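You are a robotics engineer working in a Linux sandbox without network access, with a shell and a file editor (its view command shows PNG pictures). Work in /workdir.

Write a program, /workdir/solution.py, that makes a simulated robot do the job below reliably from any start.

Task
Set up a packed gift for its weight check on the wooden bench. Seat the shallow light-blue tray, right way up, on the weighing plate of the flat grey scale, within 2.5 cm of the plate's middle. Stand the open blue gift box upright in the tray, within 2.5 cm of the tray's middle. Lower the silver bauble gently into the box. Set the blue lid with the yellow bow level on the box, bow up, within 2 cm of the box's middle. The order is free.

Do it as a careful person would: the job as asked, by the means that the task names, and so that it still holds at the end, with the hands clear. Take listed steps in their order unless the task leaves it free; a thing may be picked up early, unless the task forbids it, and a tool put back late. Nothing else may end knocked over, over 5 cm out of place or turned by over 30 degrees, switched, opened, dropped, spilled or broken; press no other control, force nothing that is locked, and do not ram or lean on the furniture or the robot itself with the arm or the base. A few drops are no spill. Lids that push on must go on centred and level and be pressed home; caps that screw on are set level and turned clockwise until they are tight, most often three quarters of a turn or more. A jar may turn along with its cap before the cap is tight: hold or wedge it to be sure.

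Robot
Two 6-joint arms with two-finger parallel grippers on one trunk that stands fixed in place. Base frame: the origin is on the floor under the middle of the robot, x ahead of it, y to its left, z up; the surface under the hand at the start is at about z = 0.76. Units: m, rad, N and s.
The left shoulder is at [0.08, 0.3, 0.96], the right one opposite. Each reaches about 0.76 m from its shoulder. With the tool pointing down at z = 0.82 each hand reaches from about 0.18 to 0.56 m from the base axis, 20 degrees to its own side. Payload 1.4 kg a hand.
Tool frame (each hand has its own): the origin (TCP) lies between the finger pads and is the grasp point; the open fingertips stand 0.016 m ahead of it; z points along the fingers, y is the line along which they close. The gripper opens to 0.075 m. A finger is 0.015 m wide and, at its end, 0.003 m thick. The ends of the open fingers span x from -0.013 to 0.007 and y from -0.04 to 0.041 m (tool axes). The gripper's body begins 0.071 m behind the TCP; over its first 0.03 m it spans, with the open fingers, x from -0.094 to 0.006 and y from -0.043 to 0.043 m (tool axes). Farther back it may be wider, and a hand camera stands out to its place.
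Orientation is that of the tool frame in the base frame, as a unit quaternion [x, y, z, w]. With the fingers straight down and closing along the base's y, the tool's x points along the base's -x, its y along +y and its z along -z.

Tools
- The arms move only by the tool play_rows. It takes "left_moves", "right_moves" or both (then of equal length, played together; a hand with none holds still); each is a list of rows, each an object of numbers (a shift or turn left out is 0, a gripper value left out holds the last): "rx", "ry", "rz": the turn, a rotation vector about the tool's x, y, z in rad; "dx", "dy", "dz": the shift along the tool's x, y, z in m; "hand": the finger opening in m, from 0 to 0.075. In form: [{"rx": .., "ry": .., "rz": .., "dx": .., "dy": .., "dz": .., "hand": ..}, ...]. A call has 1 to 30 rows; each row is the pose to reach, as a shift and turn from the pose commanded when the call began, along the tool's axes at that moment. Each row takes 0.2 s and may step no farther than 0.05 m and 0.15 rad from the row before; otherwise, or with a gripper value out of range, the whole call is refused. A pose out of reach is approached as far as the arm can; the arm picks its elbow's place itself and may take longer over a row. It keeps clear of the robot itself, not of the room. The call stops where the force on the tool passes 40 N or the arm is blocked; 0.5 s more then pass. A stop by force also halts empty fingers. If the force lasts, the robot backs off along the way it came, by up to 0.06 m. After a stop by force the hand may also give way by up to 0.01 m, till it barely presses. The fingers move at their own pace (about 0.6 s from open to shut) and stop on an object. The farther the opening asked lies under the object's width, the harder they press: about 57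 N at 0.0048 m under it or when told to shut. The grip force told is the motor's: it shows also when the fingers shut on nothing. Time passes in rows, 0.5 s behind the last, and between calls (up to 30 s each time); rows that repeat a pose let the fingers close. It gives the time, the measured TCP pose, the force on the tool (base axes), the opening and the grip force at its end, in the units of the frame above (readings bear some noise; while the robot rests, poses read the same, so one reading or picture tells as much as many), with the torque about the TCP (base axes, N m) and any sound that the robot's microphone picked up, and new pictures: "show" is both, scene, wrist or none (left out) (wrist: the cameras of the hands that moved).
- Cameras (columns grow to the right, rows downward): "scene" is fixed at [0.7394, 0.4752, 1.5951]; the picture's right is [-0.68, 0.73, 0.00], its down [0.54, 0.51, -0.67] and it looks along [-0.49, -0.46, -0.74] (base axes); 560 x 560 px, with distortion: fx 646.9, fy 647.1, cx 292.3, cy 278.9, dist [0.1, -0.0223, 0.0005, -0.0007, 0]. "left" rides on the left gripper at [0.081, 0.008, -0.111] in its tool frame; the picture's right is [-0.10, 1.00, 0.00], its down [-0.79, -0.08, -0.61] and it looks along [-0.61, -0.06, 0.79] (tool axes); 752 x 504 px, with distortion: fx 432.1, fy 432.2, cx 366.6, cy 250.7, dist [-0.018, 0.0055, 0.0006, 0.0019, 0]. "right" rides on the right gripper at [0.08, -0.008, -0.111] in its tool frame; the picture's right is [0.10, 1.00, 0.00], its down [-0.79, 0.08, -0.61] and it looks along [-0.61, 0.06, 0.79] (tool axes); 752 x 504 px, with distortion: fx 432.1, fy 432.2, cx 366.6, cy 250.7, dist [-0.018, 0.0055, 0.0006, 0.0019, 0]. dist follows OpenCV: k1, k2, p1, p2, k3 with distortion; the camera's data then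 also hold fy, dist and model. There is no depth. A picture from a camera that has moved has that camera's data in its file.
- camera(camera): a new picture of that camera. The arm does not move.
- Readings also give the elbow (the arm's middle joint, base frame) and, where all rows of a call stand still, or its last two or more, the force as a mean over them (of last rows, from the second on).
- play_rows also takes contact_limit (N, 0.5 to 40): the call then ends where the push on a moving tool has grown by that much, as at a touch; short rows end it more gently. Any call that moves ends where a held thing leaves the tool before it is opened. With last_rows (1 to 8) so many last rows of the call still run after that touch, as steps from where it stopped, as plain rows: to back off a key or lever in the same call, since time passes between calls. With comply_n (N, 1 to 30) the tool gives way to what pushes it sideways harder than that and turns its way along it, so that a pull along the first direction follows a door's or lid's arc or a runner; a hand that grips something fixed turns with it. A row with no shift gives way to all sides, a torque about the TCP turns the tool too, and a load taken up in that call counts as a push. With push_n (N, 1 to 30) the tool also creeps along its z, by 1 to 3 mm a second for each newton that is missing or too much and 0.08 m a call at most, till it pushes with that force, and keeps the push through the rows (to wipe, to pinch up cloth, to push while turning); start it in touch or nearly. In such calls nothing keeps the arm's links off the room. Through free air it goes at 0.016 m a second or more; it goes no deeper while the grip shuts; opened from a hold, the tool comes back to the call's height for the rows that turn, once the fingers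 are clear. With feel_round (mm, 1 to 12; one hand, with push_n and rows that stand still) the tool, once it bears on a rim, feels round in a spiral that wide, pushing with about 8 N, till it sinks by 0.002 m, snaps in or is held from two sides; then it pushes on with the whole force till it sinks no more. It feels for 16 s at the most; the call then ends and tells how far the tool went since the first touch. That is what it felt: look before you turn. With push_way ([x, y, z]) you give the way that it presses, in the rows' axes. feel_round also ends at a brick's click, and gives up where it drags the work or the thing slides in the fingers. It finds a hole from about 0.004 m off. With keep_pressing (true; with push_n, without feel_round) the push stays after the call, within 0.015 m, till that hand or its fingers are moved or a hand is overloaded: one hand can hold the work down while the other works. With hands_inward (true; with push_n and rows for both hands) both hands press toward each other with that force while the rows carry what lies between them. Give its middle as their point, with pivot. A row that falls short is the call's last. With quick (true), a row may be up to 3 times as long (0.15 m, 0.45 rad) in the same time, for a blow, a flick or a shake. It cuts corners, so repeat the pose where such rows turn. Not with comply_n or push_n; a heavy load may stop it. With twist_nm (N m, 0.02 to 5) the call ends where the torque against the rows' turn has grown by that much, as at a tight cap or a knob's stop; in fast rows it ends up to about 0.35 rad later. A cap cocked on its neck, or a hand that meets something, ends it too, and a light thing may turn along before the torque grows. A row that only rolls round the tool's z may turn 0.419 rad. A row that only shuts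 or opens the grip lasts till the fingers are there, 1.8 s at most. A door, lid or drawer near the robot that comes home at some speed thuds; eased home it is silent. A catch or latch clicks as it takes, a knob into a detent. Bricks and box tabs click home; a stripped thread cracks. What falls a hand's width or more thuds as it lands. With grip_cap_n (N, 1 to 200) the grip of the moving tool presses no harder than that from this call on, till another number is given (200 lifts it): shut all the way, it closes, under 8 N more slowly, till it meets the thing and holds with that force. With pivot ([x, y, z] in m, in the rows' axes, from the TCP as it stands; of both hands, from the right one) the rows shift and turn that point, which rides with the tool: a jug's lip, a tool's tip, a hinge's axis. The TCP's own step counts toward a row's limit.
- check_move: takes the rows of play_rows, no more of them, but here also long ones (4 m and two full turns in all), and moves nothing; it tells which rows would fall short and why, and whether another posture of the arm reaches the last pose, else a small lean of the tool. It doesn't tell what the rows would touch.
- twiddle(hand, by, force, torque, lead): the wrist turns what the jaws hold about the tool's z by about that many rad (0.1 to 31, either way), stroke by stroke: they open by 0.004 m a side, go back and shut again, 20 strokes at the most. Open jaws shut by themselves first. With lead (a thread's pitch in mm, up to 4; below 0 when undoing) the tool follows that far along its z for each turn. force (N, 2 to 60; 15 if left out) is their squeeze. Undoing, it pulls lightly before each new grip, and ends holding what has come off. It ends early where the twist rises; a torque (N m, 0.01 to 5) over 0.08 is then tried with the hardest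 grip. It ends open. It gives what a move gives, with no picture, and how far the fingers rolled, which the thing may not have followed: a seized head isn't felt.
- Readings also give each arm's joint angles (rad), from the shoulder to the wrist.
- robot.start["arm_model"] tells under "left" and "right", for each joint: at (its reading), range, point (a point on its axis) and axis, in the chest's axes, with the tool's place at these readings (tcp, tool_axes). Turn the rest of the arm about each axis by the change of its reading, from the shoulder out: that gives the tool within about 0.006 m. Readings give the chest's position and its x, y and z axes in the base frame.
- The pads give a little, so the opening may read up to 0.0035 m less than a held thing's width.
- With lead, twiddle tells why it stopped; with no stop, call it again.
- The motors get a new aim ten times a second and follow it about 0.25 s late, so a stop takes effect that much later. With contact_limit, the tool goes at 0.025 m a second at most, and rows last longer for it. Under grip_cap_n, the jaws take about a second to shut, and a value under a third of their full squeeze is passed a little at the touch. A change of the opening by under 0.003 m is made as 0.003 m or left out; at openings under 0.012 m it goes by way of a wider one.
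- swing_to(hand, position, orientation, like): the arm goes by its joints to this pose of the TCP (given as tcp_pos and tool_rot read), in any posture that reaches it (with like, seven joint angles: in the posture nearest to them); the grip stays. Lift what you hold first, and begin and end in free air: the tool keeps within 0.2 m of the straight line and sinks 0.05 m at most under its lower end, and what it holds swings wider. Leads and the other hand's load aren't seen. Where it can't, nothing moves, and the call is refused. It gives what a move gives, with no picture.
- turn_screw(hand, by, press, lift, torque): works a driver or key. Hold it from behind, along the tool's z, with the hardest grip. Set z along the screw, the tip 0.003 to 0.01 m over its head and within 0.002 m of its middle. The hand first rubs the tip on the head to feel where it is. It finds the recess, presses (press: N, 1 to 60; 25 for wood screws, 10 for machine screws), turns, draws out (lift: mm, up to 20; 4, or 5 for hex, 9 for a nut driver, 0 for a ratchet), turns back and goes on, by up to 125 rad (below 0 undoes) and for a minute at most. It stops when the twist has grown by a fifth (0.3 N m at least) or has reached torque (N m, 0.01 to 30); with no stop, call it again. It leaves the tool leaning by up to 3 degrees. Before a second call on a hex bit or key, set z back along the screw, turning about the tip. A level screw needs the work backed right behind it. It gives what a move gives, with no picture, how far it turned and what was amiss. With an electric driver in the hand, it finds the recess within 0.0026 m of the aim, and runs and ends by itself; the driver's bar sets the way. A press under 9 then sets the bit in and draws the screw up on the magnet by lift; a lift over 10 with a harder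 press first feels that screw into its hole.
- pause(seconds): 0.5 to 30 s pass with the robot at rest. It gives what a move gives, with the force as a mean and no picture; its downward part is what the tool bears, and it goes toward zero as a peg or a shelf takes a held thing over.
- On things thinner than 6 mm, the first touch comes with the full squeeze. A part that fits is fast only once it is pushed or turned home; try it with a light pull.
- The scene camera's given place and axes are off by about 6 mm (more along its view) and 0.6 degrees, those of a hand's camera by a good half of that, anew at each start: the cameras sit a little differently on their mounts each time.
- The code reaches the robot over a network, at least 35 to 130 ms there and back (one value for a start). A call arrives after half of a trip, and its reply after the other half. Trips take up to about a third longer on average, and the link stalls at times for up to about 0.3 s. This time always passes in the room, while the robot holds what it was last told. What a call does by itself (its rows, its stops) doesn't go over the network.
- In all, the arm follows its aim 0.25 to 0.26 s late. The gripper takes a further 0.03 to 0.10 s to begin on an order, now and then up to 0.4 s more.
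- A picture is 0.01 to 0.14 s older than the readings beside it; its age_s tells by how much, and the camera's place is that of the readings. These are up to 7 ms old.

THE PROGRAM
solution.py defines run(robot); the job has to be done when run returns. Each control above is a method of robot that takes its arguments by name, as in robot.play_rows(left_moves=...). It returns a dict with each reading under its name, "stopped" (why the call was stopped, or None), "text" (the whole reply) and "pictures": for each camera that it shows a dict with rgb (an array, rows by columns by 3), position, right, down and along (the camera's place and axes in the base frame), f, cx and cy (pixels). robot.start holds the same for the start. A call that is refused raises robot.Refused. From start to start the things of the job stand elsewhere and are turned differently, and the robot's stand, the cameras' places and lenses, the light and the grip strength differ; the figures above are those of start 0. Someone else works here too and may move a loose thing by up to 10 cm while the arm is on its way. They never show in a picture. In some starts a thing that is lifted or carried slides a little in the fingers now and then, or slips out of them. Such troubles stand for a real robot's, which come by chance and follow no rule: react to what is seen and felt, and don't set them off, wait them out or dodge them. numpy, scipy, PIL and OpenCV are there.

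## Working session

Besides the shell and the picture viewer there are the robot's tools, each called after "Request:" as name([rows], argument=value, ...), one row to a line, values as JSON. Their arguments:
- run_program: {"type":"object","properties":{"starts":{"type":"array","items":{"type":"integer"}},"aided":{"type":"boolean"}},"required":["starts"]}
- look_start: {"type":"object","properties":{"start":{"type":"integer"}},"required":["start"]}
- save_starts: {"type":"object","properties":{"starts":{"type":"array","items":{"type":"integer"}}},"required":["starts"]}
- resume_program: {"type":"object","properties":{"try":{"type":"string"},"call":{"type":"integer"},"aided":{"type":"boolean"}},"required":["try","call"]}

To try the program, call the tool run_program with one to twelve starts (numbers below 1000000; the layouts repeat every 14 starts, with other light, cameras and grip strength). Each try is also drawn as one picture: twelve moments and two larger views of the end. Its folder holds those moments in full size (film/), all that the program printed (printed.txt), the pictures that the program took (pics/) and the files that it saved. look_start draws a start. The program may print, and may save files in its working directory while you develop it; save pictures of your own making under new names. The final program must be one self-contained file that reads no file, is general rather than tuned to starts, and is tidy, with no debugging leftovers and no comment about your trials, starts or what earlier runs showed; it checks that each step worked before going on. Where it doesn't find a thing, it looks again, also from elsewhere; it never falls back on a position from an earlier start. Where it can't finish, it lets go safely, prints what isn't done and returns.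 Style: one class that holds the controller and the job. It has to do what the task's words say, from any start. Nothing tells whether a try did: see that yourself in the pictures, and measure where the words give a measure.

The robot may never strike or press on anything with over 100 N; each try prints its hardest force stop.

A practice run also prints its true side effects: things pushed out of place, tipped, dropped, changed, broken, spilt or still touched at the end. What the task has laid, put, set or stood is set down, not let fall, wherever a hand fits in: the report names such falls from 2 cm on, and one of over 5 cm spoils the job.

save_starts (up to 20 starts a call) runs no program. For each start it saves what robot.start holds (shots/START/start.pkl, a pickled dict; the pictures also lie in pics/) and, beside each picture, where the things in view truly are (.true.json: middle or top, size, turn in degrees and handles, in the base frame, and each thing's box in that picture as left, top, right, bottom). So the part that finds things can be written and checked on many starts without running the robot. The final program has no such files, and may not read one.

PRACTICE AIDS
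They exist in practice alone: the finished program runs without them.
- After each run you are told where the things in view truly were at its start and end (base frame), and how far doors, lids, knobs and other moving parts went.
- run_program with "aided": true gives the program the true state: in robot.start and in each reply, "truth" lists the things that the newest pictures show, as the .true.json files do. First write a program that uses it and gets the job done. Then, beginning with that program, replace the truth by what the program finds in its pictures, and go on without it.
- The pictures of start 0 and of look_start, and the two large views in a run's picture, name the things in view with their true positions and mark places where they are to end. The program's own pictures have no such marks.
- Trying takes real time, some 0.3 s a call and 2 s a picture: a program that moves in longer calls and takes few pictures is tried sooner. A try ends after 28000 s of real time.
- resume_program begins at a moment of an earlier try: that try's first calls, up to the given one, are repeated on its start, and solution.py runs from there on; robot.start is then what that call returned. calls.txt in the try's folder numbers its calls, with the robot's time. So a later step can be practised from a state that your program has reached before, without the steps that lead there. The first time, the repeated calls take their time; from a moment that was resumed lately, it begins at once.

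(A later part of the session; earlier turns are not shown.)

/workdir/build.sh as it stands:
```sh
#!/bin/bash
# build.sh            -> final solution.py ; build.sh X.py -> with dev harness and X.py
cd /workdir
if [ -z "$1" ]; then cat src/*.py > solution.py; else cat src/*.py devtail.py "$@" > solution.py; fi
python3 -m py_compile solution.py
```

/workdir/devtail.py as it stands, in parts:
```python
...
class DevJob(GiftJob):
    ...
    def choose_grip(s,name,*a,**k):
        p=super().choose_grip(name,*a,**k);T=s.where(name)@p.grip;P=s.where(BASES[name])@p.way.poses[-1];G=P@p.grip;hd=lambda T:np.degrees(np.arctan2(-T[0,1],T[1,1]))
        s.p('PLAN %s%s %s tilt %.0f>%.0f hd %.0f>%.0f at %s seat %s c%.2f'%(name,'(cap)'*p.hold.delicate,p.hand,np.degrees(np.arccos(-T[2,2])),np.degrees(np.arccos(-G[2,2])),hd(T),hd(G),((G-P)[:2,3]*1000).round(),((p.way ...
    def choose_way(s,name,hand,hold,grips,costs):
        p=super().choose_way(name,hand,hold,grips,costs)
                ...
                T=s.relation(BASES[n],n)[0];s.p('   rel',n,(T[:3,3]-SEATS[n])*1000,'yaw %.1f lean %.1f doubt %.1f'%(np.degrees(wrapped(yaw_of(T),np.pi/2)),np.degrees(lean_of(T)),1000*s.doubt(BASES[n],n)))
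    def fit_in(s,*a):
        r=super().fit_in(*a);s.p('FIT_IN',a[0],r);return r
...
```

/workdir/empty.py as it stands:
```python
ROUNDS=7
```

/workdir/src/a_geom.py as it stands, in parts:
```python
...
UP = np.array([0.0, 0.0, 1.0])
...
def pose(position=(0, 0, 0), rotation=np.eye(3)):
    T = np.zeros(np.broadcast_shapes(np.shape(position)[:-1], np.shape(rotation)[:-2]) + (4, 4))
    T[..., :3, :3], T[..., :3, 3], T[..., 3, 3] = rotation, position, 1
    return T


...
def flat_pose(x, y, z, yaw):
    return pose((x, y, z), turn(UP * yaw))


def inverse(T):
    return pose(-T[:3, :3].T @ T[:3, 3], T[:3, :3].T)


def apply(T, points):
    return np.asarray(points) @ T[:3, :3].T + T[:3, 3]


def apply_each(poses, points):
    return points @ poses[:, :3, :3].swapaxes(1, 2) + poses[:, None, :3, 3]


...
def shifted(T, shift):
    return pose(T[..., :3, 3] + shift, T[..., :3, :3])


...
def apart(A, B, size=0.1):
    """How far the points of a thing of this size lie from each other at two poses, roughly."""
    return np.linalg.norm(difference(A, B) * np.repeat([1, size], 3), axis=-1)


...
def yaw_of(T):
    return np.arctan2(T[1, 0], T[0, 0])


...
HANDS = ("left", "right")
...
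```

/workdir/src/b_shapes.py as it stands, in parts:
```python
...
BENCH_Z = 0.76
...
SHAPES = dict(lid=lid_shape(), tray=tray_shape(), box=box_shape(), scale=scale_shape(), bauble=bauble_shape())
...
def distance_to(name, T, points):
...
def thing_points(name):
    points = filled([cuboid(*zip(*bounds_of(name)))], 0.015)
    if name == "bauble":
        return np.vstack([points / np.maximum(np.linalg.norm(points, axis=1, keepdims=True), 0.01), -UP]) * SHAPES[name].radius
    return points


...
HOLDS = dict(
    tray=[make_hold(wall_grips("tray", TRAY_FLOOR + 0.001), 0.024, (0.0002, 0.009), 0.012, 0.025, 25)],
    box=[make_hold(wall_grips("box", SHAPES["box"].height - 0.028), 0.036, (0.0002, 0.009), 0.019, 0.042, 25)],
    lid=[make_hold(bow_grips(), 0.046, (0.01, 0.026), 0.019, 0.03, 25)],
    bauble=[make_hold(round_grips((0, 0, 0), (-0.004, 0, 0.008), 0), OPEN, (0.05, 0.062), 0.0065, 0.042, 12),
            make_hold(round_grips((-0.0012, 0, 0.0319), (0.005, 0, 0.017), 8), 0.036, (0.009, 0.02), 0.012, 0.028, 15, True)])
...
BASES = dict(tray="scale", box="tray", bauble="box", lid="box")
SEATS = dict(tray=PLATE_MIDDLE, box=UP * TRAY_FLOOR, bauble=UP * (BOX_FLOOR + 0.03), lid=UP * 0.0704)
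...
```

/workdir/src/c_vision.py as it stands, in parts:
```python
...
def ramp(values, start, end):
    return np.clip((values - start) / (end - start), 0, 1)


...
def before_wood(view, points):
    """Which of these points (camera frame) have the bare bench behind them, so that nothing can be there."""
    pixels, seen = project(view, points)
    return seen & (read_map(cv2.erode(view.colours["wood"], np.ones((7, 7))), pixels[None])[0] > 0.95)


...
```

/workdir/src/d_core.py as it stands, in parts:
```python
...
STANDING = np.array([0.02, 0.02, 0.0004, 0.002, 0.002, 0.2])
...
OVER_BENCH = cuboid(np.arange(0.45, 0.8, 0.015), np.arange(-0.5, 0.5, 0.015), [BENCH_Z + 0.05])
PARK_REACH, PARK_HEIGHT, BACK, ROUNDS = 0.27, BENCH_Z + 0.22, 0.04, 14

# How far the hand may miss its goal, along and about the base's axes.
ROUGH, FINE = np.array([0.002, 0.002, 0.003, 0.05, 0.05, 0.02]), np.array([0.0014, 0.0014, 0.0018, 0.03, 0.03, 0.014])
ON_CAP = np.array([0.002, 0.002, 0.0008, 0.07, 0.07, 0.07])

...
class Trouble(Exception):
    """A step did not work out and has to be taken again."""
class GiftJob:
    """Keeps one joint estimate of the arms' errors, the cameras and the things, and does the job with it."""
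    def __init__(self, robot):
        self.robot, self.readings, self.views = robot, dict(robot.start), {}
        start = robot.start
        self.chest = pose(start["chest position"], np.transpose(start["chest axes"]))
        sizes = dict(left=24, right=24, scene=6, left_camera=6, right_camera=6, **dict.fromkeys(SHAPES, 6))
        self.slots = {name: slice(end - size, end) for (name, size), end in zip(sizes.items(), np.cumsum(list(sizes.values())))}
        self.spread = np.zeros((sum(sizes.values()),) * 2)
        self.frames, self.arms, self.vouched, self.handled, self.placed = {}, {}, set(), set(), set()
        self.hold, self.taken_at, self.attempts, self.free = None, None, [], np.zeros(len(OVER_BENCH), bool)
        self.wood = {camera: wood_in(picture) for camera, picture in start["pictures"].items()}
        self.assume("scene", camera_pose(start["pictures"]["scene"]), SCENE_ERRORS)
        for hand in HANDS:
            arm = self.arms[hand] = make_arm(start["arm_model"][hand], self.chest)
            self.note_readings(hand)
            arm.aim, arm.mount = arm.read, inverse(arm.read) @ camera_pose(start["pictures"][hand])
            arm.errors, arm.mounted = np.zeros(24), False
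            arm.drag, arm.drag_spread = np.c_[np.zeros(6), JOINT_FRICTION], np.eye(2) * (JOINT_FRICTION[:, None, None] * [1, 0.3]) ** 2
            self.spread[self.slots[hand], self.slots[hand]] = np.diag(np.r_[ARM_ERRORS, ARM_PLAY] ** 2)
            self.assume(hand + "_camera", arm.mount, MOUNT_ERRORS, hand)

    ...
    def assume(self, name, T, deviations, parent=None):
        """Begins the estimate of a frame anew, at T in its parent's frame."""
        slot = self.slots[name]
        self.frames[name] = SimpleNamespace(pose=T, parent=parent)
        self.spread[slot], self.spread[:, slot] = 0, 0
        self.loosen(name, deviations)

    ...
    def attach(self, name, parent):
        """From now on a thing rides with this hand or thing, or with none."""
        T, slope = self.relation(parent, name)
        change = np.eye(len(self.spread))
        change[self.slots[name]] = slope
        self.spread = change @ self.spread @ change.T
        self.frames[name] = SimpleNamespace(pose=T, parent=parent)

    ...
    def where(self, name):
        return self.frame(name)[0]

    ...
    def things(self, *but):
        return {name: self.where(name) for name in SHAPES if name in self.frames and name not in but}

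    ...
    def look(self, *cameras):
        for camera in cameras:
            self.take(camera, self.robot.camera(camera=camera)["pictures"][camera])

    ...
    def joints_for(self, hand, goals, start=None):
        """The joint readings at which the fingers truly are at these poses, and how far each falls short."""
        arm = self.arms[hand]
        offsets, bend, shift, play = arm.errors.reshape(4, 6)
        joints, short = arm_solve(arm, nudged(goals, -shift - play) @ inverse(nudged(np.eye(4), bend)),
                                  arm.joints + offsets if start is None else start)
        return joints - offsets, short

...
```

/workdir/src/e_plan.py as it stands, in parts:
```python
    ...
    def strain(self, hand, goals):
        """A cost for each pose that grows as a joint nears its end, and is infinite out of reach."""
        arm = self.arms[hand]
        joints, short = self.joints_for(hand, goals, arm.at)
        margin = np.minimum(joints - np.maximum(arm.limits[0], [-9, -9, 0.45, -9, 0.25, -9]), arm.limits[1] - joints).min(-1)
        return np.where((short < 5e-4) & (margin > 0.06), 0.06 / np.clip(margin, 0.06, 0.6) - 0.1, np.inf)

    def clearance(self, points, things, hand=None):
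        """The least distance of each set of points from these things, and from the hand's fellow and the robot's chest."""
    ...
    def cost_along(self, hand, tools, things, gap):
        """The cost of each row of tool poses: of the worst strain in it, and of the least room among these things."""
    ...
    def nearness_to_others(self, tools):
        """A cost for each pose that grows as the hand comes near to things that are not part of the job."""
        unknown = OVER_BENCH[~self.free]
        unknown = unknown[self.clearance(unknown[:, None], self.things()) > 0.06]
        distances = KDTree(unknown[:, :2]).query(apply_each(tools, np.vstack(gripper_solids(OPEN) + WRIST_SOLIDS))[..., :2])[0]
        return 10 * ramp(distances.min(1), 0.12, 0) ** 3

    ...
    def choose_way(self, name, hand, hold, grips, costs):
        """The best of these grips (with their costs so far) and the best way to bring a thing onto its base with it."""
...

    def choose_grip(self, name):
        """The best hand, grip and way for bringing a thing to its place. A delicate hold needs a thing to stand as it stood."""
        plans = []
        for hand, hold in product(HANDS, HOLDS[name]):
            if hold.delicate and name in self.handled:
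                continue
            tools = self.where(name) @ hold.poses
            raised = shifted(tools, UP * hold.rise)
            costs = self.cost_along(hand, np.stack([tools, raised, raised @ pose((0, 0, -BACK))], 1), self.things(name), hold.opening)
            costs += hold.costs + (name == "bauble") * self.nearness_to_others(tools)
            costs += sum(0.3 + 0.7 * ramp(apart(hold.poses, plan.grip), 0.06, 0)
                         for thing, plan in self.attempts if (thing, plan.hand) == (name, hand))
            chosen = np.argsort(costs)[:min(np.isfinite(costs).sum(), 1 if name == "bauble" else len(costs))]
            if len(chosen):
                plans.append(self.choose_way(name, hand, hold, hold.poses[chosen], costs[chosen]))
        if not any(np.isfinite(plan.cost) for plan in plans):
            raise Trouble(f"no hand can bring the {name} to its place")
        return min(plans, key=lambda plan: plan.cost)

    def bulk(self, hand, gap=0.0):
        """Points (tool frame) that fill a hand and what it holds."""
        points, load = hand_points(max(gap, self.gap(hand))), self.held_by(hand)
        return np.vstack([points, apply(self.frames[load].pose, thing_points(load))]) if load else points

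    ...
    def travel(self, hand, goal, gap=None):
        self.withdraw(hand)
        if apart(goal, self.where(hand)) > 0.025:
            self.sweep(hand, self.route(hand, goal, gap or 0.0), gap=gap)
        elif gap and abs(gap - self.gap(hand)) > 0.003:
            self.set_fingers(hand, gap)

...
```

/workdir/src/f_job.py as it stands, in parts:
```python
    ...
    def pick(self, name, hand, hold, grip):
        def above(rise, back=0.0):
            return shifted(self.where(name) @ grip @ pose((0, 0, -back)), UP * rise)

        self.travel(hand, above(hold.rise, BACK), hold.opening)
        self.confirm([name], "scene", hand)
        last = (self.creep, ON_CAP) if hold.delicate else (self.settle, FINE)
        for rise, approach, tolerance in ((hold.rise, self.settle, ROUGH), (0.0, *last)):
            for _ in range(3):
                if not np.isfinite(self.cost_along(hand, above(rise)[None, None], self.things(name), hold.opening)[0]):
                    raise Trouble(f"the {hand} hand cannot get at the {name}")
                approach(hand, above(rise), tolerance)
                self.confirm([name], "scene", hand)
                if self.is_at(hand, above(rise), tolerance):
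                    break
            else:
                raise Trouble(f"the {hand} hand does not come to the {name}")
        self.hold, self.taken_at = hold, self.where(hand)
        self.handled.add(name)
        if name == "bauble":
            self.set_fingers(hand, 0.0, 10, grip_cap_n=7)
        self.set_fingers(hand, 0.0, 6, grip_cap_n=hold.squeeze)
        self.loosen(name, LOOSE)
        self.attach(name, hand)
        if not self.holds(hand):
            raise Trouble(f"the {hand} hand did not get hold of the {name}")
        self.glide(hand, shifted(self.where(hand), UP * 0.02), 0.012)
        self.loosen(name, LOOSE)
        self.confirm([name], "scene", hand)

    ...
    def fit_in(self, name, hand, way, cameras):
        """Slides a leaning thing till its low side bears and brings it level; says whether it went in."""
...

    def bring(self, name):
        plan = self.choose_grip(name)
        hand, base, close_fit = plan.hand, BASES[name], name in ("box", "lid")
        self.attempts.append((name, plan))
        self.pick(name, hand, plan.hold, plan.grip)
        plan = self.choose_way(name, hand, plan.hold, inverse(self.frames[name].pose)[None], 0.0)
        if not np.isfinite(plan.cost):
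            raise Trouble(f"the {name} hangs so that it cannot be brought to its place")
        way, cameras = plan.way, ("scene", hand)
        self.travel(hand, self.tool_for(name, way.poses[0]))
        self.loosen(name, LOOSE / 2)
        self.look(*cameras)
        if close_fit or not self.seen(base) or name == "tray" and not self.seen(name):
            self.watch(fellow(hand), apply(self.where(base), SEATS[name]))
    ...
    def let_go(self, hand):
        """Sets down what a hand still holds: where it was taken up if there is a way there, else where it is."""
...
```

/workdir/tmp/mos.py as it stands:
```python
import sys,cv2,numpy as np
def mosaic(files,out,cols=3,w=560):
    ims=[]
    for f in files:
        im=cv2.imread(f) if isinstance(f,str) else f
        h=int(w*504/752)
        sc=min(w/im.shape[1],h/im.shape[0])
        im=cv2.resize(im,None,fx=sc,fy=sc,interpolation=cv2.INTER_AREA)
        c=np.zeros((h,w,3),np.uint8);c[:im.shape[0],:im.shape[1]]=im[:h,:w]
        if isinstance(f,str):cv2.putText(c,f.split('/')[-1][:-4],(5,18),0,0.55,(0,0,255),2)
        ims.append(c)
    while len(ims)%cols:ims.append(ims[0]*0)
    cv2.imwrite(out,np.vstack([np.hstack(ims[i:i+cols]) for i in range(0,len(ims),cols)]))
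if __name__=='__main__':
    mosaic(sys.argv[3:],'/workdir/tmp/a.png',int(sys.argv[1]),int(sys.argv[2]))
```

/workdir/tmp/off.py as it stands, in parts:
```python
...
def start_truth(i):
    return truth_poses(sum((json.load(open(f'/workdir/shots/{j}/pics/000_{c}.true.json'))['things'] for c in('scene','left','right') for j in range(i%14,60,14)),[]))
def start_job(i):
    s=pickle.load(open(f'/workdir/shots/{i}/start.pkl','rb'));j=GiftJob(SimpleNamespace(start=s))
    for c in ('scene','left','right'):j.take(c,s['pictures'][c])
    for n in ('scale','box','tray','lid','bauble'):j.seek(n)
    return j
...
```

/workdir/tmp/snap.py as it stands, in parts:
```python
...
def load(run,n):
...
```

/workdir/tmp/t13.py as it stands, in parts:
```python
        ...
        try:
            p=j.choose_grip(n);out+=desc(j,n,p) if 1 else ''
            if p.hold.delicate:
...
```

```bash
cd /workdir; cat > tmp/t37.py <<'E'
exec(open('/workdir/tmp/off.py').read())
i=11
s=pickle.load(open(f'/workdir/shots/{i}/start.pkl','rb'));j=GiftJob(SimpleNamespace(start=s));TP=start_truth(i)
for n,T in TP.items():j.assume(n,T,STANDING)
hd=lambda T:np.degrees(np.arctan2(-T[0,1],T[1,1]));tl=lambda T:np.degrees(np.arccos(-T[2,2]))
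n='tray';hold=HOLDS[n][0];hand='left'
tools=j.where(n)@hold.poses
for k,T in enumerate(tools):
    if T[0,3]>0.33 and abs(hd(T)-90)<5 and tl(T)<20:
        q,sh=j.joints_for(hand,T,j.arms[hand].at);print((T[:3,3]*1000).round(),'%.0f'%tl(T),q,sh, j.strain(hand,T[None]))
E
python3 tmp/t37.py; cat tmp/t30.py; cat tmp/t29.py | head -40
```

```text
[340. 147. 783.] 5 [0.42 0.42 2.16 0.6  1.65 1.99] 1.2085666041343894e-07 [0.74]
[340. 146. 783.] 9 [0.45 0.44 2.12 0.65 1.71 2.03] 2.674850274236322e-07 [inf]
[340. 145. 783.] 13 [0.49 0.46 2.08 0.71 1.77 2.06] 0.00233239234404385 [inf]
[340. 144. 783.] 17 [0.52 0.49 2.03 0.77 1.83 2.06] 0.01116519069934496 [inf]
[340. 162. 783.] 5 [0.37 0.4  2.18 0.59 1.65 1.94] 6.78412346353172e-08 [0.41]
[340. 161. 783.] 9 [0.41 0.42 2.15 0.64 1.71 1.98] 1.2801382601088546e-07 [0.7]
[340. 160. 783.] 13 [0.45 0.44 2.11 0.69 1.78 2.03] 2.9312302365547023e-07 [inf]
[340. 159. 783.] 17 [0.48 0.47 2.07 0.74 1.83 2.06] 0.0026713914568519477 [inf]
[340. 177. 783.] 5 [0.32 0.39 2.21 0.57 1.65 1.89] 3.6351970764533676e-08 [0.26]
[340. 176. 783.] 9 [0.36 0.4  2.18 0.62 1.72 1.94] 6.963798428407815e-08 [0.39]
[340. 175. 783.] 13 [0.4  0.42 2.14 0.67 1.78 1.98] 1.4252258960158234e-07 [0.68]
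[340. 174. 783.] 17 [0.44 0.45 2.11 0.72 1.84 2.03] 3.428071130138684e-07 [inf]
[340. 192. 783.] 5 [0.27 0.37 2.23 0.56 1.65 1.85] 1.8050849917563384e-08 [0.18]
[340. 191. 783.] 9 [0.32 0.38 2.2  0.6  1.72 1.89] 3.616262806276921e-08 [0.25]
[340. 190. 783.] 13 [0.36 0.4  2.17 0.65 1.78 1.94] 7.545804819682317e-08 [0.38]
[340. 189. 783.] 17 [0.4  0.43 2.14 0.7  1.84 1.98] 1.6458148144708036e-07 [0.68]
[340. 207. 783.] 5 [0.22 0.36 2.25 0.55 1.66 1.8 ] 8.198727757203049e-06 [0.13]
[340. 206. 783.] 9 [0.27 0.37 2.22 0.59 1.72 1.84] 1.7404646845448627e-08 [0.17]
[340. 205. 783.] 13 [0.31 0.39 2.2  0.63 1.79 1.89] 3.815938118721019e-08 [0.25]
[340. 204. 783.] 17 [0.35 0.41 2.17 0.67 1.85 1.93] 8.505109716276997e-08 [0.38]
exec(open('/workdir/tmp/off.py').read())
from scipy.optimize import least_squares
np.set_printoptions(precision=3,suppress=True,linewidth=200)
D=pickle.load(open('/workdir/tmp/bound.pkl','rb'))
s=pickle.load(open('/workdir/shots/0/start.pkl','rb'));j=GiftJob(SimpleNamespace(start=s))
pts=hand_points(OPEN)
T=np.array([d[1] for d in D]);body=np.array(['body' in d[2] for d in D]);sg=np.array([1 if d[0]=='left' else -1 for d in D])
P=apply_each(T,pts);P[...,1]*=sg[:,None]
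def bd(P,lo,hi):
    b=np.maximum(np.array(lo)-P,P-hi);return (np.linalg.norm(np.maximum(b,0),axis=-1)+np.minimum(b.max(-1),0)).min(1)
def parts(w):return np.array([bd(P,(-0.3,-0.6,w[0]),(w[1],w[2],w[3])),bd(P,(-0.3,0.3-w[4],0.8),(w[5],0.3+w[4],w[6])),bd(P,(-0.3,-w[7],0.5),(w[8],w[7],1.6))])
def res(w):
    d=parts(w).min(0);return np.where(body,d-0.01,np.minimum(d-0.01,0))
w=least_squares(res,[0.79,0.155,0.38,0.85,0.04,0.1,1.0,0.03,0.0],loss='cauchy',f_scale=0.005,diff_step=None,x_scale=0.01).x
print(w);d=parts(w);print(np.percentile(d.min(0)[body],[0,5,25,50,75,90,95,100]),np.bincount(d.argmin(0)[body]))
for i in np.where(body&(d.min(0)>0.022))[0][:45]:
    q=arm_solve(j.arms[D[i][0]],T[i],j.arms[D[i][0]].at)[0]
    print('%.3f'%d[:,i].min(),d[:,i].argmin(),D[i][0][0],T[i][:3,3],'q',q.round(2))
print((body&(d.min(0)>0.022)).sum())
exec(open('/workdir/tmp/off.py').read())
import re,collections
M=pickle.load(open('/workdir/runs/026_start0/map.pkl','rb'))
s=pickle.load(open('/workdir/shots/0/start.pkl','rb'));j=GiftJob(SimpleNamespace(start=s))
kinds=collections.Counter();D=[]
for hand,(far,near),t in M:
    m=re.search(r'\(row (\d): (.*?); short by ([\d.]+) m and ([\d.]+) rad',t)
    if not m:kinds['ok']+=1;D.append((hand,near,'ok'));continue
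    kinds[m[1],m[2][:40]]+=1
    if m[1]=='2' and float(m[4])<0.02:D.append((hand,shifted(near,[float(m[3]),0,0]),m[2]))
print(kinds)
pickle.dump(D,open('/workdir/tmp/bound.pkl','wb'))
im=np.full((900,1500,3),255,np.uint8)
for hand,T,why in D:
    sg=1 if hand=='left' else -1
    c=apply(T,[0.086,0,-0.117]);col=(0,0,255) if 'body' in why else (0,160,0)
    if 'body' not in why:continue
    cv2.circle(im,(int(100+c[0]*1500),int(850-(c[2]-0.76)*1800)),3,col if abs(c[1]*sg-0.3)>0.1 else (255,0,0),-1)
    cv2.circle(im,(int(800+c[0]*1500),int(650-c[1]*sg*1200)),3,col if c[2]<0.92 else (255,0,0),-1)
for x in np.arange(0,0.41,0.05):
    for o in (100,800):cv2.line(im,(int(o+x*1500),0),(int(o+x*1500),900),(220,220,220));cv2.putText(im,'%.2f'%x,(int(o+x*1500),890),0,0.5,0)
for z in np.arange(0.76,1.22,0.04):cv2.putText(im,'%.2f'%z,(10,int(850-(z-0.76)*1800)),0,0.5,0)
for y in np.arange(-0.2,0.55,0.1):cv2.putText(im,'%.1f'%y,(740,int(650-y*1200)),0,0.5,0)
cv2.imwrite('/workdir/tmp/a.png',im)
```

```bash
cd /workdir; cp -r src tmp/src_bak6; python3 - <<'E'
import re
p='src/e_plan.py';s=open(p).read()
a=s.index('    def choose_grip(');b=s.index('    def bulk(')
s=s[:a]+'''    def grip_costs(self, name, T, hand, hold):
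        """What each grip of a hold costs on a thing that stands at T. Grips like those that were tried before cost more."""
        tools = T @ hold.poses
        raised = shifted(tools, UP * hold.rise)
        costs = self.cost_along(hand, np.stack([tools, raised, raised @ pose((0, 0, -BACK))], 1), self.things(name), hold.opening)
        costs += hold.costs + (name == "bauble") * self.nearness_to_others(tools)
        return costs + sum(0.3 + 0.7 * ramp(apart(hold.poses, grip), 0.06, 0) for *tried, grip in self.attempts if tried == [name, hand])

    def choose_grip(self, name, T):
        """The best hand, grip and way for bringing a thing from T to its place. A delicate hold needs a thing to stand as it stood."""
        plans = [SimpleNamespace(cost=np.inf)]
        for hand, hold in product(HANDS, HOLDS[name]):
            if hold.delicate and name in self.handled:
                continue
            costs = self.grip_costs(name, T, hand, hold)
            chosen = np.argsort(costs)[:min(np.isfinite(costs).sum(), 1 if name == "bauble" else len(costs))]
            if len(chosen):
                plans.append(self.choose_way(name, hand, hold, hold.poses[chosen], costs[chosen]))
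        return min(plans, key=lambda plan: plan.cost)

    def free_places(self, name):
        """Other poses for a thing, on the bare bench before the robot; the nearest first."""
        T = self.where(name)
        places = np.array([flat_pose(x, y, BENCH_Z + SHAPES[name].radius, quarter * np.pi / 2)
                           for x, y, quarter in product((0.32, 0.36, 0.4), np.arange(-0.28, 0.29, 0.04), range(4))])
        points = apply_each(places, thing_points(name))
        bare = distance_to(name, T, points) < 0.03
        for view in self.views.values():
            bare |= before_wood(view, apply(inverse(self.where(view.camera)), points))
        places = places[(bare.mean(1) > 0.8) & (self.clearance(points, self.things(name)) > 0.02) & (apart(places, T) > 0.03)]
        return places[np.argsort(apart(places, T, 0.04))]

'''+s[b:]
open(p,'w').write(s)
p='src/f_job.py';s=open(p).read()
s=s.replace('''    def bring(self, name):
        plan = self.choose_grip(name)
        hand, base, close_fit = plan.hand, BASES[name], name in ("box", "lid")
        self.attempts.append((name, plan))
        self.pick(name, hand, plan.hold, plan.grip)
''','''    def make_handy(self, name):
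        """Moves a thing that stands awkwardly to a free place from which a hand can go on with it."""
        self.look("scene", *HANDS)
        hold = HOLDS[name][0]
        taking = np.array([self.grip_costs(name, self.where(name), hand, hold) for hand in HANDS])
        for place in self.free_places(name)[:12]:
            costs = taking + [self.grip_costs(name, place, hand, hold) for hand in HANDS]
            if np.isfinite(costs.min()) and self.choose_grip(name, place).cost < AWKWARD[name] - 3:
                i, j = np.unravel_index(costs.argmin(), costs.shape)
                self.pick(name, HANDS[i], hold, hold.poses[j])
                self.put_aside_at = place @ inverse(self.frames[name].pose)
                return self.let_go(HANDS[i])
        raise Trouble(f"no hand can bring the {name} to its place")

    def bring(self, name):
        plan = self.choose_grip(name, self.where(name))
        if plan.cost >= AWKWARD[name]:
            return self.make_handy(name)
        hand, base, close_fit = plan.hand, BASES[name], name in ("box", "lid")
        self.pick(name, hand, plan.hold, plan.grip)
''')
s=s.replace('''        self.travel(hand, above(hold.rise, BACK), hold.opening)
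''','''        self.attempts.append((name, hand, grip))
        self.travel(hand, above(hold.rise, BACK), hold.opening)
''')
s=s.replace('taken_at','put_aside_at')
open(p,'w').write(s)
p='src/d_core.py';s=open(p).read()
s=s.replace('taken_at','put_aside_at')
s=s.replace('''BACK, ROUNDS = 0.27, BENCH_Z + 0.22, 0.04, 14
''','''BACK, ROUNDS = 0.27, BENCH_Z + 0.22, 0.04, 14

# From this cost of its best plan on, a thing is first moved to a handier place.
AWKWARD = dict(tray=6.5, box=6.5, lid=6.5, bauble=np.inf)
''')
open(p,'w').write(s)
p='devtail.py';s=open(p).read()
s=s.replace('taken_at','put_aside_at')
s=s.replace("""        p=super().choose_grip(name,*a,**k);T=""","""        p=super().choose_grip(name,*a,**k)
        if not np.isfinite(p.cost):s.p('PLAN none',name,a[0][:2,3],np.degrees(yaw_of(a[0])));return p
        T=""")
s=s.replace("T=s.where(name)@p.grip;P=s.where(BASES","T=a[0]@p.grip;P=s.where(BASES")
s=s.replace("    def fit_in(s,*a):","    def pick(s,name,hand,hold,grip):\n        s.grip=grip;s.p('PICK',name,hand,(s.where(name)@grip)[:3,3]*1000);super().pick(name,hand,hold,grip)\n    def fit_in(s,*a):")
open(p,'w').write(s)
E
cat > tmp/t38.py <<'E'
exec(open('/workdir/tmp/off.py').read())
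i=11
j=start_job(i);TP=start_truth(i)
hd=lambda T:np.degrees(np.arctan2(-T[0,1],T[1,1]));tl=lambda T:np.degrees(np.arccos(-T[2,2]))
j.look=lambda *a:None
def pick(name,hand,hold,grip):
    T=j.where(name)@grip;print('pick',name,hand,T[:3,3],hd(T),tl(T));j.attach(name,None)
j.pick=pick;j.let_go=lambda h:None
cg=j.choose_grip
def cgl(n,T):
    t=time.time();p=cg(n,T);print(' ',n,T[:2,3],np.degrees(yaw_of(T)),p.cost,time.time()-t);return p
j.choose_grip=cgl
for n in ('tray','lid'):
    if n=='lid':
        j.assume('tray',TP['scale']@pose(SEATS['tray']),STANDING);j.assume('box',j.where('tray')@pose(SEATS['box']),STANDING);j.assume('bauble',j.where('box')@pose(SEATS['bauble']),STANDING)
    t=time.time();print(len(j.free_places(n)));j.make_handy(n);print(time.time()-t)
E
python3 tmp/t38.py
```

```text
44
  tray [0.32 0.2 ] 89.99999999999999 0.4818330604761022 2.7348532676696777
pick tray left [0.34 0.19 0.78] -89.86016316933217 5.002742512210045
7.244173049926758
36
  lid [ 0.32 -0.04] 180.0 inf 0.19520235061645508
  lid [ 0.32 -0.08] 180.0 inf 0.20737171173095703
  lid [ 0.32 -0.04] 89.99999999999999 0.8870069546457009 0.3423643112182617
pick lid left [ 0.31 -0.05  0.81] -33.52269860746636 5.000024208262667
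1.5214645862579346
```

```bash
cd /workdir; sed -i 's/j.choose_grip(n)/j.choose_grip(n,j.where(n))/g' tmp/t13.py; echo "ROUNDS=8" > empty.py; ./build.sh empty.py
```

```text
(no output)
```

Request:
run_program(starts=[25,26,14,35,48,18], aided=true)

```text
start 25: the program ran to its end; ended at 561 s after 240 calls; force stops 0; side effects: none; picture: runs/027_start25/film.png
truly, at the start (base frame, m): weighing tray middle [0.272, 0.182, 0.766], turned -90.0 degrees; parcel scale pan top [0.558, -0.02, 0.778], turned -90.0 degrees; gift box middle [0.612, -0.202, 0.808], turned -71.0 degrees; weighing tray floor top [0.272, 0.182, 0.762], turned -90.0 degrees; round bauble middle [0.598, 0.136, 0.797], turned -92.0 degrees; gift box top [0.612, -0.202, 0.764], turned -71.0 degrees; box lid middle [0.31, -0.051, 0.786], turned 146.0 degrees; stock card middle [0.525, -0.45, 0.76], turned -87.0 degrees; parcel scale tare button middle [0.454, -0.075, 0.779], slid to -0.0 (shut 0.0, open 0.002); ink pad middle [0.65, -0.38, 0.768], turned -90.0 degrees; tall glitter penguin middle [0.582, 0.351, 0.942], turned -98.0 degrees; small glitter penguin middle [0.341, 0.63, 0.886], turned -90.0 degrees; parcel scale middle [0.54, -0.02, 0.769], turned -90.0 degrees; rubber stamp middle [0.67, -0.495, 0.799], turned 0.0 degrees
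truly, at the end (base frame, m): weighing tray middle [0.559, -0.012, 0.784], turned -90.0 degrees; gift box middle [0.561, -0.017, 0.828], turned -90.0 degrees; box lid middle [0.562, -0.017, 0.877], turned 0.0 degrees; tall glitter penguin middle [0.582, 0.351, 0.942], turned -98.0 degrees; parcel scale tare button middle [0.454, -0.075, 0.779], slid to -0.0 (shut 0.0, open 0.002); stock card middle [0.525, -0.45, 0.76], turned -87.0 degrees; small glitter penguin middle [0.341, 0.63, 0.886], turned -90.0 degrees; parcel scale middle [0.54, -0.02, 0.769], turned -90.0 degrees; top right bench drawer middle [0.47, 0.12, 0.629], slid to 0.0 (shut 0.0, open 0.42); ink pad middle [0.65, -0.38, 0.768], turned -90.0 degrees
truly, parts that move: parcel scale tare button slides from 0 (shut) to 2 (open) mm: -0 at the start, -0 to -0 on the way, -0 at the end; top right bench drawer slides from 0 (shut) to 420 (open) mm: 0 at the start, 0 to 0 on the way, 0 at the end; middle right bench drawer slides from 0 (shut) to 420 (open) mm: 0 at the start, 0 to 0 on the way, 0 at the end; printer switch turns from 9 (shut) to -9 (open) degrees: 9 at the start, 9 to 9 on the way, 9 at the end; print key slides from 0 (shut) to 2 (open) mm: -0 at the start, -0 to -0 on the way, -0 at the end; turntable switch turns from 9 (shut) to -9 (open) degrees: 9 at the start, 9 to 9 on the way, 9 at the end; turntable plate turns from 0 (shut) to 360 (open) degrees: -0 at the start, -0 to -0 on the way, -0 at the end; printer lid turns from 0 (shut) to 100 (open) degrees: -0 at the start, -0 to -0 on the way, -0 at the end
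Trouble: the tray hangs so that it cannot be brought to its place.
The gift is packed and stands on the scale.

start 26: the program ran to its end; ended at 479 s after 226 calls; force stops 0; side effects: none; picture: runs/027_start26/film.png
truly, at the start (base frame, m): weighing tray middle [0.308, 0.21, 0.766], turned -90.0 degrees; parcel scale pan top [0.558, -0.02, 0.778], turned -90.0 degrees; gift box middle [0.468, -0.207, 0.808], turned 95.0 degrees; weighing tray floor top [0.308, 0.21, 0.762], turned -90.0 degrees; round bauble middle [0.612, 0.155, 0.797], turned -23.0 degrees; gift box top [0.468, -0.207, 0.764], turned 95.0 degrees; box lid middle [0.293, -0.1, 0.786], turned -85.0 degrees; stock card middle [0.525, -0.45, 0.76], turned -87.0 degrees; parcel scale tare button middle [0.454, -0.075, 0.779], slid to -0.0 (shut 0.0, open 0.002); ink pad middle [0.65, -0.38, 0.768], turned -90.0 degrees; tall glitter penguin middle [0.582, 0.351, 0.942], turned -98.0 degrees; small glitter penguin middle [0.341, 0.63, 0.886], turned -90.0 degrees; parcel scale middle [0.54, -0.02, 0.769], turned -90.0 degrees
truly, at the end (base frame, m): weighing tray middle [0.559, -0.017, 0.784], turned -91.0 degrees; gift box middle [0.561, -0.013, 0.828], turned 89.0 degrees; box lid middle [0.562, -0.013, 0.877], turned 179.0 degrees; parcel scale tare button middle [0.454, -0.075, 0.779], slid to -0.0 (shut 0.0, open 0.002); tall glitter penguin middle [0.582, 0.351, 0.942], turned -98.0 degrees; stock card middle [0.525, -0.45, 0.76], turned -87.0 degrees; small glitter penguin middle [0.341, 0.63, 0.886], turned -90.0 degrees; parcel scale middle [0.54, -0.02, 0.769], turned -90.0 degrees; top right bench drawer middle [0.47, 0.12, 0.629], slid to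 0.0 (shut 0.0, open 0.42); ink pad middle [0.65, -0.38, 0.768], turned -90.0 degrees
truly, parts that move: parcel scale tare button slides from 0 (shut) to 2 (open) mm: -0 at the start, -0 to -0 on the way, -0 at the end; top right bench drawer slides from 0 (shut) to 420 (open) mm: 0 at the start, 0 to 0 on the way, 0 at the end; middle right bench drawer slides from 0 (shut) to 420 (open) mm: 0 at the start, 0 to 0 on the way, 0 at the end; printer switch turns from 9 (shut) to -9 (open) degrees: 9 at the start, 9 to 9 on the way, 9 at the end; print key slides from 0 (shut) to 2 (open) mm: -0 at the start, -0 to -0 on the way, -0 at the end; turntable switch turns from 9 (shut) to -9 (open) degrees: 9 at the start, 9 to 9 on the way, 9 at the end; printer lid turns from 0 (shut) to 100 (open) degrees: -0 at the start, -0 to -0 on the way, -0 at the end
Trouble: the left arm did not finish its move (stopped in row 9 (left hand): the held thing left the tool; the commanded pose is now the measured one).
The gift is packed and stands on the scale.

start 14: the program ran to its end; ended at 421 s after 181 calls; force stops 0; side effects: none; picture: runs/027_start14/film.png
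truly, at the start (base frame, m): weighing tray middle [0.324, 0.339, 0.766], turned -90.0 degrees; parcel scale pan top [0.558, 0.03, 0.778], turned -90.0 degrees; gift box middle [0.377, -0.181, 0.808], turned -80.0 degrees; weighing tray floor top [0.324, 0.339, 0.762], turned -90.0 degrees; round bauble middle [0.589, 0.16, 0.797], turned 177.0 degrees; gift box top [0.377, -0.181, 0.764], turned -80.0 degrees; box lid middle [0.291, 0.076, 0.786], turned -81.0 degrees; stock card middle [0.525, -0.4, 0.76], turned -87.0 degrees; tall glitter penguin middle [0.582, 0.401, 0.942], turned -98.0 degrees; ink pad middle [0.65, -0.33, 0.768], turned -90.0 degrees; parcel scale tare button middle [0.454, -0.025, 0.779], slid to -0.0 (shut 0.0, open 0.002); parcel scale middle [0.54, 0.03, 0.769], turned -90.0 degrees
truly, at the end (base frame, m): weighing tray middle [0.558, 0.027, 0.784], turned -89.0 degrees; gift box middle [0.56, 0.015, 0.828], turned -90.0 degrees; box lid middle [0.56, 0.014, 0.877], turned 0.0 degrees; tall glitter penguin middle [0.582, 0.401, 0.942], turned -98.0 degrees; stock card middle [0.525, -0.4, 0.76], turned -87.0 degrees; parcel scale tare button middle [0.454, -0.025, 0.779], slid to -0.0 (shut 0.0, open 0.002); parcel scale middle [0.54, 0.03, 0.769], turned -90.0 degrees; top right bench drawer middle [0.47, 0.17, 0.629], slid to 0.0 (shut 0.0, open 0.42); ink pad middle [0.65, -0.33, 0.768], turned -90.0 degrees
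truly, parts that move: parcel scale tare button slides from 0 (shut) to 2 (open) mm: -0 at the start, -0 to -0 on the way, -0 at the end; top right bench drawer slides from 0 (shut) to 420 (open) mm: 0 at the start, 0 to 0 on the way, 0 at the end; middle right bench drawer slides from 0 (shut) to 420 (open) mm: 0 at the start, 0 to 0 on the way, 0 at the end; printer switch turns from 9 (shut) to -9 (open) degrees: 9 at the start, 9 to 9 on the way, 9 at the end; turntable switch turns from 9 (shut) to -9 (open) degrees: 9 at the start, 9 to 9 on the way, 9 at the end; print key slides from 0 (shut) to 2 (open) mm: -0 at the start, -0 to -0 on the way, -0 at the end; printer lid turns from 0 (shut) to 100 (open) degrees: -0 at the start, -0 to -0 on the way, -0 at the end
The gift is packed and stands on the scale.

start 35: the program ran to its end; ended at 484 s after 225 calls; force stops 0; side effects: none; picture: runs/027_start35/film.png
truly, at the start (base frame, m): weighing tray middle [0.363, 0.233, 0.766], turned -90.0 degrees; parcel scale pan top [0.608, 0.03, 0.778], turned -90.0 degrees; gift box middle [0.537, -0.223, 0.808], turned -7.0 degrees; weighing tray floor top [0.363, 0.233, 0.762], turned -90.0 degrees; round bauble middle [0.696, 0.167, 0.797], turned 9.0 degrees; gift box top [0.537, -0.223, 0.764], turned -7.0 degrees; box lid middle [0.351, 0.03, 0.786], turned -21.0 degrees; stock card middle [0.575, -0.4, 0.76], turned -87.0 degrees; tall glitter penguin middle [0.632, 0.401, 0.942], turned -98.0 degrees; ink pad middle [0.7, -0.33, 0.768], turned -90.0 degrees; parcel scale tare button middle [0.504, -0.025, 0.779], slid to -0.0 (shut 0.0, open 0.002); parcel scale middle [0.59, 0.03, 0.769], turned -90.0 degrees; small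 glitter penguin middle [0.391, 0.68, 0.886], turned -90.0 degrees
truly, at the end (base frame, m): weighing tray middle [0.605, 0.033, 0.784], turned -91.0 degrees; gift box middle [0.607, 0.025, 0.828], turned 0.0 degrees; box lid middle [0.608, 0.025, 0.877], turned 180.0 degrees; parcel scale tare button middle [0.504, -0.025, 0.779], slid to -0.0 (shut 0.0, open 0.002); tall glitter penguin middle [0.632, 0.401, 0.942], turned -98.0 degrees; stock card middle [0.575, -0.4, 0.76], turned -87.0 degrees; small glitter penguin middle [0.391, 0.68, 0.886], turned -90.0 degrees; top right bench drawer middle [0.52, 0.17, 0.629], slid to 0.0 (shut 0.0, open 0.42)
truly, parts that move: parcel scale tare button slides from 0 (shut) to 2 (open) mm: -0 at the start, -0 to -0 on the way, -0 at the end; top right bench drawer slides from 0 (shut) to 420 (open) mm: 0 at the start, 0 to 0 on the way, 0 at the end; middle right bench drawer slides from 0 (shut) to 420 (open) mm: 0 at the start, 0 to 0 on the way, 0 at the end; printer switch turns from 9 (shut) to -9 (open) degrees: 9 at the start, 9 to 9 on the way, 9 at the end; print key slides from 0 (shut) to 2 (open) mm: -0 at the start, -0 to -0 on the way, -0 at the end; turntable switch turns from 9 (shut) to -9 (open) degrees: 9 at the start, 9 to 9 on the way, 9 at the end; turntable plate turns from 0 (shut) to 360 (open) degrees: -0 at the start, -0 to -0 on the way, -0 at the end; printer lid turns from 0 (shut) to 100 (open) degrees: -0 at the start, -0 to -0 on the way, -0 at the end
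The gift is packed and stands on the scale.

start 48: the program ran to its end; ended at 707 s after 310 calls; force stops 0; side effects: none; picture: runs/027_start48/film.png
truly, at the start (base frame, m): weighing tray middle [0.348, 0.265, 0.766], turned -90.0 degrees; parcel scale pan top [0.608, 0.03, 0.778], turned -90.0 degrees; gift box middle [0.443, -0.262, 0.808], turned -68.0 degrees; weighing tray floor top [0.348, 0.265, 0.762], turned -90.0 degrees; round bauble middle [0.527, 0.162, 0.797], turned -180.0 degrees; gift box top [0.443, -0.262, 0.764], turned -68.0 degrees; box lid middle [0.367, -0.065, 0.786], turned -168.0 degrees; stock card middle [0.575, -0.4, 0.76], turned -87.0 degrees; tall glitter penguin middle [0.632, 0.401, 0.942], turned -98.0 degrees; ink pad middle [0.7, -0.33, 0.768], turned -90.0 degrees; parcel scale tare button middle [0.504, -0.025, 0.779], slid to -0.0 (shut 0.0, open 0.002); parcel scale middle [0.59, 0.03, 0.769], turned -90.0 degrees
truly, at the end (base frame, m): weighing tray middle [0.614, 0.032, 0.784], turned -91.0 degrees; gift box middle [0.616, 0.023, 0.828], turned -91.0 degrees; box lid middle [0.617, 0.023, 0.877], turned -2.0 degrees; tall glitter penguin middle [0.632, 0.401, 0.942], turned -98.0 degrees; stock card middle [0.575, -0.4, 0.76], turned -87.0 degrees; top right bench drawer middle [0.52, 0.17, 0.629], slid to 0.0 (shut 0.0, open 0.42); parcel scale middle [0.59, 0.03, 0.769], turned -90.0 degrees
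truly, parts that move: parcel scale tare button slides from 0 (shut) to 2 (open) mm: -0 at the start, -0 to -0 on the way, -0 at the end; top right bench drawer slides from 0 (shut) to 420 (open) mm: 0 at the start, 0 to 0 on the way, 0 at the end; printer switch turns from 9 (shut) to -9 (open) degrees: 9 at the start, 9 to 9 on the way, 9 at the end; print key slides from 0 (shut) to 2 (open) mm: -0 at the start, -0 to -0 on the way, -0 at the end; turntable switch turns from 9 (shut) to -9 (open) degrees: 9 at the start, 9 to 9 on the way, 9 at the end; middle right bench drawer slides from 0 (shut) to 420 (open) mm: 0 at the start, 0 to 0 on the way, 0 at the end; top left bench drawer slides from 0 (shut) to 420 (open) mm: 0 at the start, 0 to 0 on the way, 0 at the end; printer lid turns from 0 (shut) to 100 (open) degrees: -0 at the start, -0 to -0 on the way, -0 at the end
Trouble: the lid hangs so that it cannot be brought to its place.
Trouble: the lid hangs so that it cannot be brought to its place.
Trouble: the lid hangs so that it cannot be brought to its place.
The gift is packed and stands on the scale.

start 18: the program ran to its end; ended at 520 s after 242 calls; force stops 0; side effects: none; picture: runs/027_start18/film.png
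truly, at the start (base frame, m): weighing tray middle [0.504, 0.295, 0.766], turned -90.0 degrees; parcel scale pan top [0.658, -0.02, 0.778], turned -90.0 degrees; gift box middle [0.556, -0.221, 0.808], turned 19.0 degrees; weighing tray floor top [0.504, 0.295, 0.762], turned -90.0 degrees; round bauble middle [0.711, 0.164, 0.797], turned 55.0 degrees; gift box top [0.556, -0.221, 0.764], turned 19.0 degrees; box lid middle [0.421, 0.087, 0.786], turned -3.0 degrees; parcel scale tare button middle [0.554, -0.075, 0.779], slid to -0.0 (shut 0.0, open 0.002); tall glitter penguin middle [0.682, 0.351, 0.942], turned -98.0 degrees; stock card middle [0.625, -0.45, 0.76], turned -87.0 degrees; ink pad middle [0.75, -0.38, 0.768], turned -90.0 degrees; parcel scale middle [0.64, -0.02, 0.769], turned -90.0 degrees; rubber stamp middle [0.77, -0.495, 0.799], turned 0.0 degrees
truly, at the end (base frame, m): weighing tray middle [0.662, -0.017, 0.784], turned -90.0 degrees; gift box middle [0.665, -0.014, 0.828], turned 0.0 degrees; box lid middle [0.665, -0.014, 0.877], turned 0.0 degrees; parcel scale tare button middle [0.554, -0.075, 0.779], slid to -0.0 (shut 0.0, open 0.002); tall glitter penguin middle [0.682, 0.351, 0.942], turned -98.0 degrees
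truly, parts that move: parcel scale tare button slides from 0 (shut) to 2 (open) mm: -0 at the start, -0 to -0 on the way, -0 at the end; top right bench drawer slides from 0 (shut) to 420 (open) mm: 0 at the start, 0 to 0 on the way, 0 at the end; second left bench drawer slides from 0 (shut) to 420 (open) mm: 0 at the start, 0 to 0 on the way, 0 at the end; middle right bench drawer slides from 0 (shut) to 420 (open) mm: 0 at the start, 0 to 0 on the way, 0 at the end; printer switch turns from 9 (shut) to -9 (open) degrees: 9 at the start, 9 to 9 on the way, 9 at the end; print key slides from 0 (shut) to 2 (open) mm: -0 at the start, -0 to -0 on the way, -0 at the end; turntable switch turns from 9 (shut) to -9 (open) degrees: 9 at the start, 9 to 9 on the way, 9 at the end; turntable plate turns from 0 (shut) to 360 (open) degrees: -0 at the start, -0 to -0 on the way, -0 at the end
Trouble: the left hand does not come to the tray.
The gift is packed and stands on the scale.
```

```bash
cd /workdir; grep -nE 'PLAN|PICK|WAY|SAY|SURVEY|FIT_IN|CENTRE|placed' runs/027_start48/dev.txt | cut -c1-170; echo; grep -E 'PLAN|PICK|WAY|SAY|SURVEY|FIT_IN|CENTRE' runs/027_start25/dev.txt | cut -c1-170
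```

```text
9:#0 SURVEY
37:#20 placed set()
38:#20 PLAN tray left tilt 29>29 hd -1>-0 at [ 6. 83.] seat [ 0. -5.  0.] c0.86
39:#20 PICK tray left [351.4 349.8 782. ]
60:#36 WAY tilt 27 hd -0 seat [ 0. -5.  0.] c0.28
79:#52 SURVEY
89:#57 placed {'tray'} tray [ 1.7 -4.1  0.6] 0.3
90:#57 PLAN box right tilt 37>37 hd 22>-1 at [-12. -63.] seat [-11.   2.   0.] c0.70
91:#57 PICK box right [ 450.  -324.8  847. ]
112:#72 WAY tilt 37 hd -1 seat [-11.   2.   0.] c0.05
141:#95 FIT_IN box True
147:#100 SURVEY
158:#106 placed {'box', 'tray'} box [-11.2   1.4  -0.7] 0.2 tray [ 0.1 -5.1  0.8] 0.4
159:#106 PLAN bauble left tilt 13>37 hd 71>-1 at [-8.  0.] seat [ 0. -8.  0.] c4.93
160:#106 PICK bauble left [520.9 155.8 796.7]
182:#123 WAY tilt 37 hd -1 seat [ 0. -8.  0.] c4.17
208:#150 SURVEY
218:#155 placed {'box', 'bauble', 'tray'} box [-10.9   1.2  -0.9] 0.3 bauble [ 0.6 -7.   0. ] 0.1 tray [ 2.6 -1.3  0.8] 0.3
219:#155 PLAN lid left tilt 41>41 hd 12>-0 at [-12.   0.] seat [-1. -1.  0.] c3.35
220:#155 PICK lid left [349.4 -66.7 808.8]
241:#170 WAY tilt 39 hd 96 seat [-1. -1.  0.] cinf
242:#170 SAY Trouble: the lid hangs so that it cannot be brought to its place.
243:#170 SURVEY
256:#178 placed {'box', 'bauble', 'tray'} box [-11.    1.2  -0.9] 0.1 bauble [ 0.7 -7.3  0. ] 0.1 tray [ 2.7 -1.3  0.6] 0.1
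257:#178 PLAN lid left tilt 41>41 hd 6>-0 at [-12.   0.] seat [-1. -1.  0.] c5.55
258:#178 PICK lid left [346.  -63.4 809. ]
279:#193 WAY tilt 41 hd 94 seat [-1. -1.  0.] cinf
280:#193 SAY Trouble: the lid hangs so that it cannot be brought to its place.
281:#193 SURVEY
294:#201 placed {'box', 'bauble', 'tray'} box [-11.1   1.3  -0.9] 0.2 bauble [ 0.8 -7.4 -0. ] 0.1 tray [ 2.7 -1.4  0.5] 0.1
295:#201 PLAN lid left tilt 41>41 hd 1>-0 at [-11.   0.] seat [-1. -1.  0.] c6.49
296:#201 PICK lid left [345.3 -59.8 809.1]
317:#218 WAY tilt 41 hd 93 seat [-1. -1.  0.] cinf
318:#218 SAY Trouble: the lid hangs so that it cannot be brought to its place.
319:#218 SURVEY
332:#226 placed {'box', 'bauble', 'tray'} box [-11.1   1.3  -1. ] 0.1 bauble [ 0.9 -7.4 -0.1] 0.1 tray [ 2.7 -1.5  0.5] 0.2
333:#226 PLAN lid left tilt 41>41 hd -2>-0 at [-11.   0.] seat [-1. -1.  0.] c7.52
337:#229 PLAN none lid [ 0.3 -0. ] 0.0
338:#229 PLAN none lid [ 0.3 -0.1] 0.0
339:#229 PLAN lid left tilt 41>41 hd -0>-0 at [-11.   0.] seat [-1. -1.  0.] c6.44
340:#229 PLAN none lid [ 0.4 -0.1] 0.0
341:#229 PLAN lid right tilt 49>49 hd 90>-0 at [-12.   0.] seat [ 1. -1.  0.] c1.38
342:#229 PICK lid left [351.2 -58.1 812.1]
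368:#253 SURVEY
378:#258 placed {'box', 'bauble', 'tray'} box [-11.    1.3  -1.1] 0.2 bauble [ 0.9 -7.4 -0.1] 0.1 tray [ 2.7 -1.5  0.3] 0.2
379:#258 PLAN lid right tilt 49>49 hd 89>-0 at [-12.   0.] seat [ 1. -1.  0.] c1.18
380:#258 PICK lid right [359.5 -53.2 806.7]
405:#278 WAY tilt 49 hd 5 seat [ 1. -1.  0.] c0.21
433:#299 FIT_IN lid True
434:#299 CENTRE before [-4.  -0.1 -0. ]
435:#299 CENTRE after [-4.  -0.1 -0. ]
441:#304 SURVEY
451:#310 placed {'box', 'bauble', 'lid', 'tray'} box [-8.9 -2.6 -0.6] 0.2 bauble [ 0.9 -7.2 -0.1] 0.1 lid [ 1.  -0.8  0.1] 0.0 tray [-0.6  6.5  1.1] 0.3
452:#310 SAY The gift is packed and stands on the scale.

#0 SURVEY
#5 PLAN tray left tilt 9>9 hd 90>-90 at [-69.   5.] seat [ 0. -5.  0.] c1.62
#5 PICK tray left [334.5 179.3 783.1]
#20 WAY tilt 9 hd -89 seat [ 0. -5.  0.] cinf
#20 SAY Trouble: the tray hangs so that it cannot be brought to its place.
#20 SURVEY
#28 PLAN none tray [0.3 0.2] 90.28793162330926
#31 PLAN tray left tilt 21>21 hd -90>-90 at [-69.   8.] seat [ 0. -5.  0.] c0.80
#31 PICK tray left [332.7 189.  782.9]
#53 SURVEY
#58 PLAN tray left tilt 17>17 hd -90>-90 at [-69.   7.] seat [ 0. -5.  0.] c1.05
#58 PICK tray left [252.  208.6 782.8]
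#74 WAY tilt 17 hd -89 seat [ 0. -5.  0.] c0.08
#91 SURVEY
#96 PLAN box right tilt 29>29 hd 19>1 at [ -9. -64.] seat [-7.  2.  0.] c0.56
#96 PICK box right [ 619.3 -259.6  847.9]
#122 WAY tilt 29 hd 1 seat [-7.  2.  0.] c0.04
#140 FIT_IN box True
#146 SURVEY
#152 PLAN bauble left tilt 25>33 hd -10>1 at [-8. -0.] seat [0. 0. 0.] c4.42
#152 PICK bauble left [581.3 141.2 795.5]
#167 WAY tilt 33 hd 1 seat [0. 0. 0.] c3.32
#184 SURVEY
#194 PLAN lid right tilt 29>29 hd 147>1 at [-10.  -0.] seat [ 1. -1.  0.] c2.54
#194 PICK lid right [308.5 -54.  811.1]
#209 WAY tilt 28 hd 8 seat [ 1. -1.  0.] c0.80
#229 FIT_IN lid True
#229 CENTRE before [-1.5 -8.1  0. ]
#229 CENTRE after [-1.5 -8.1  0. ]
#234 SURVEY
#240 SAY The gift is packed and stands on the scale.
```

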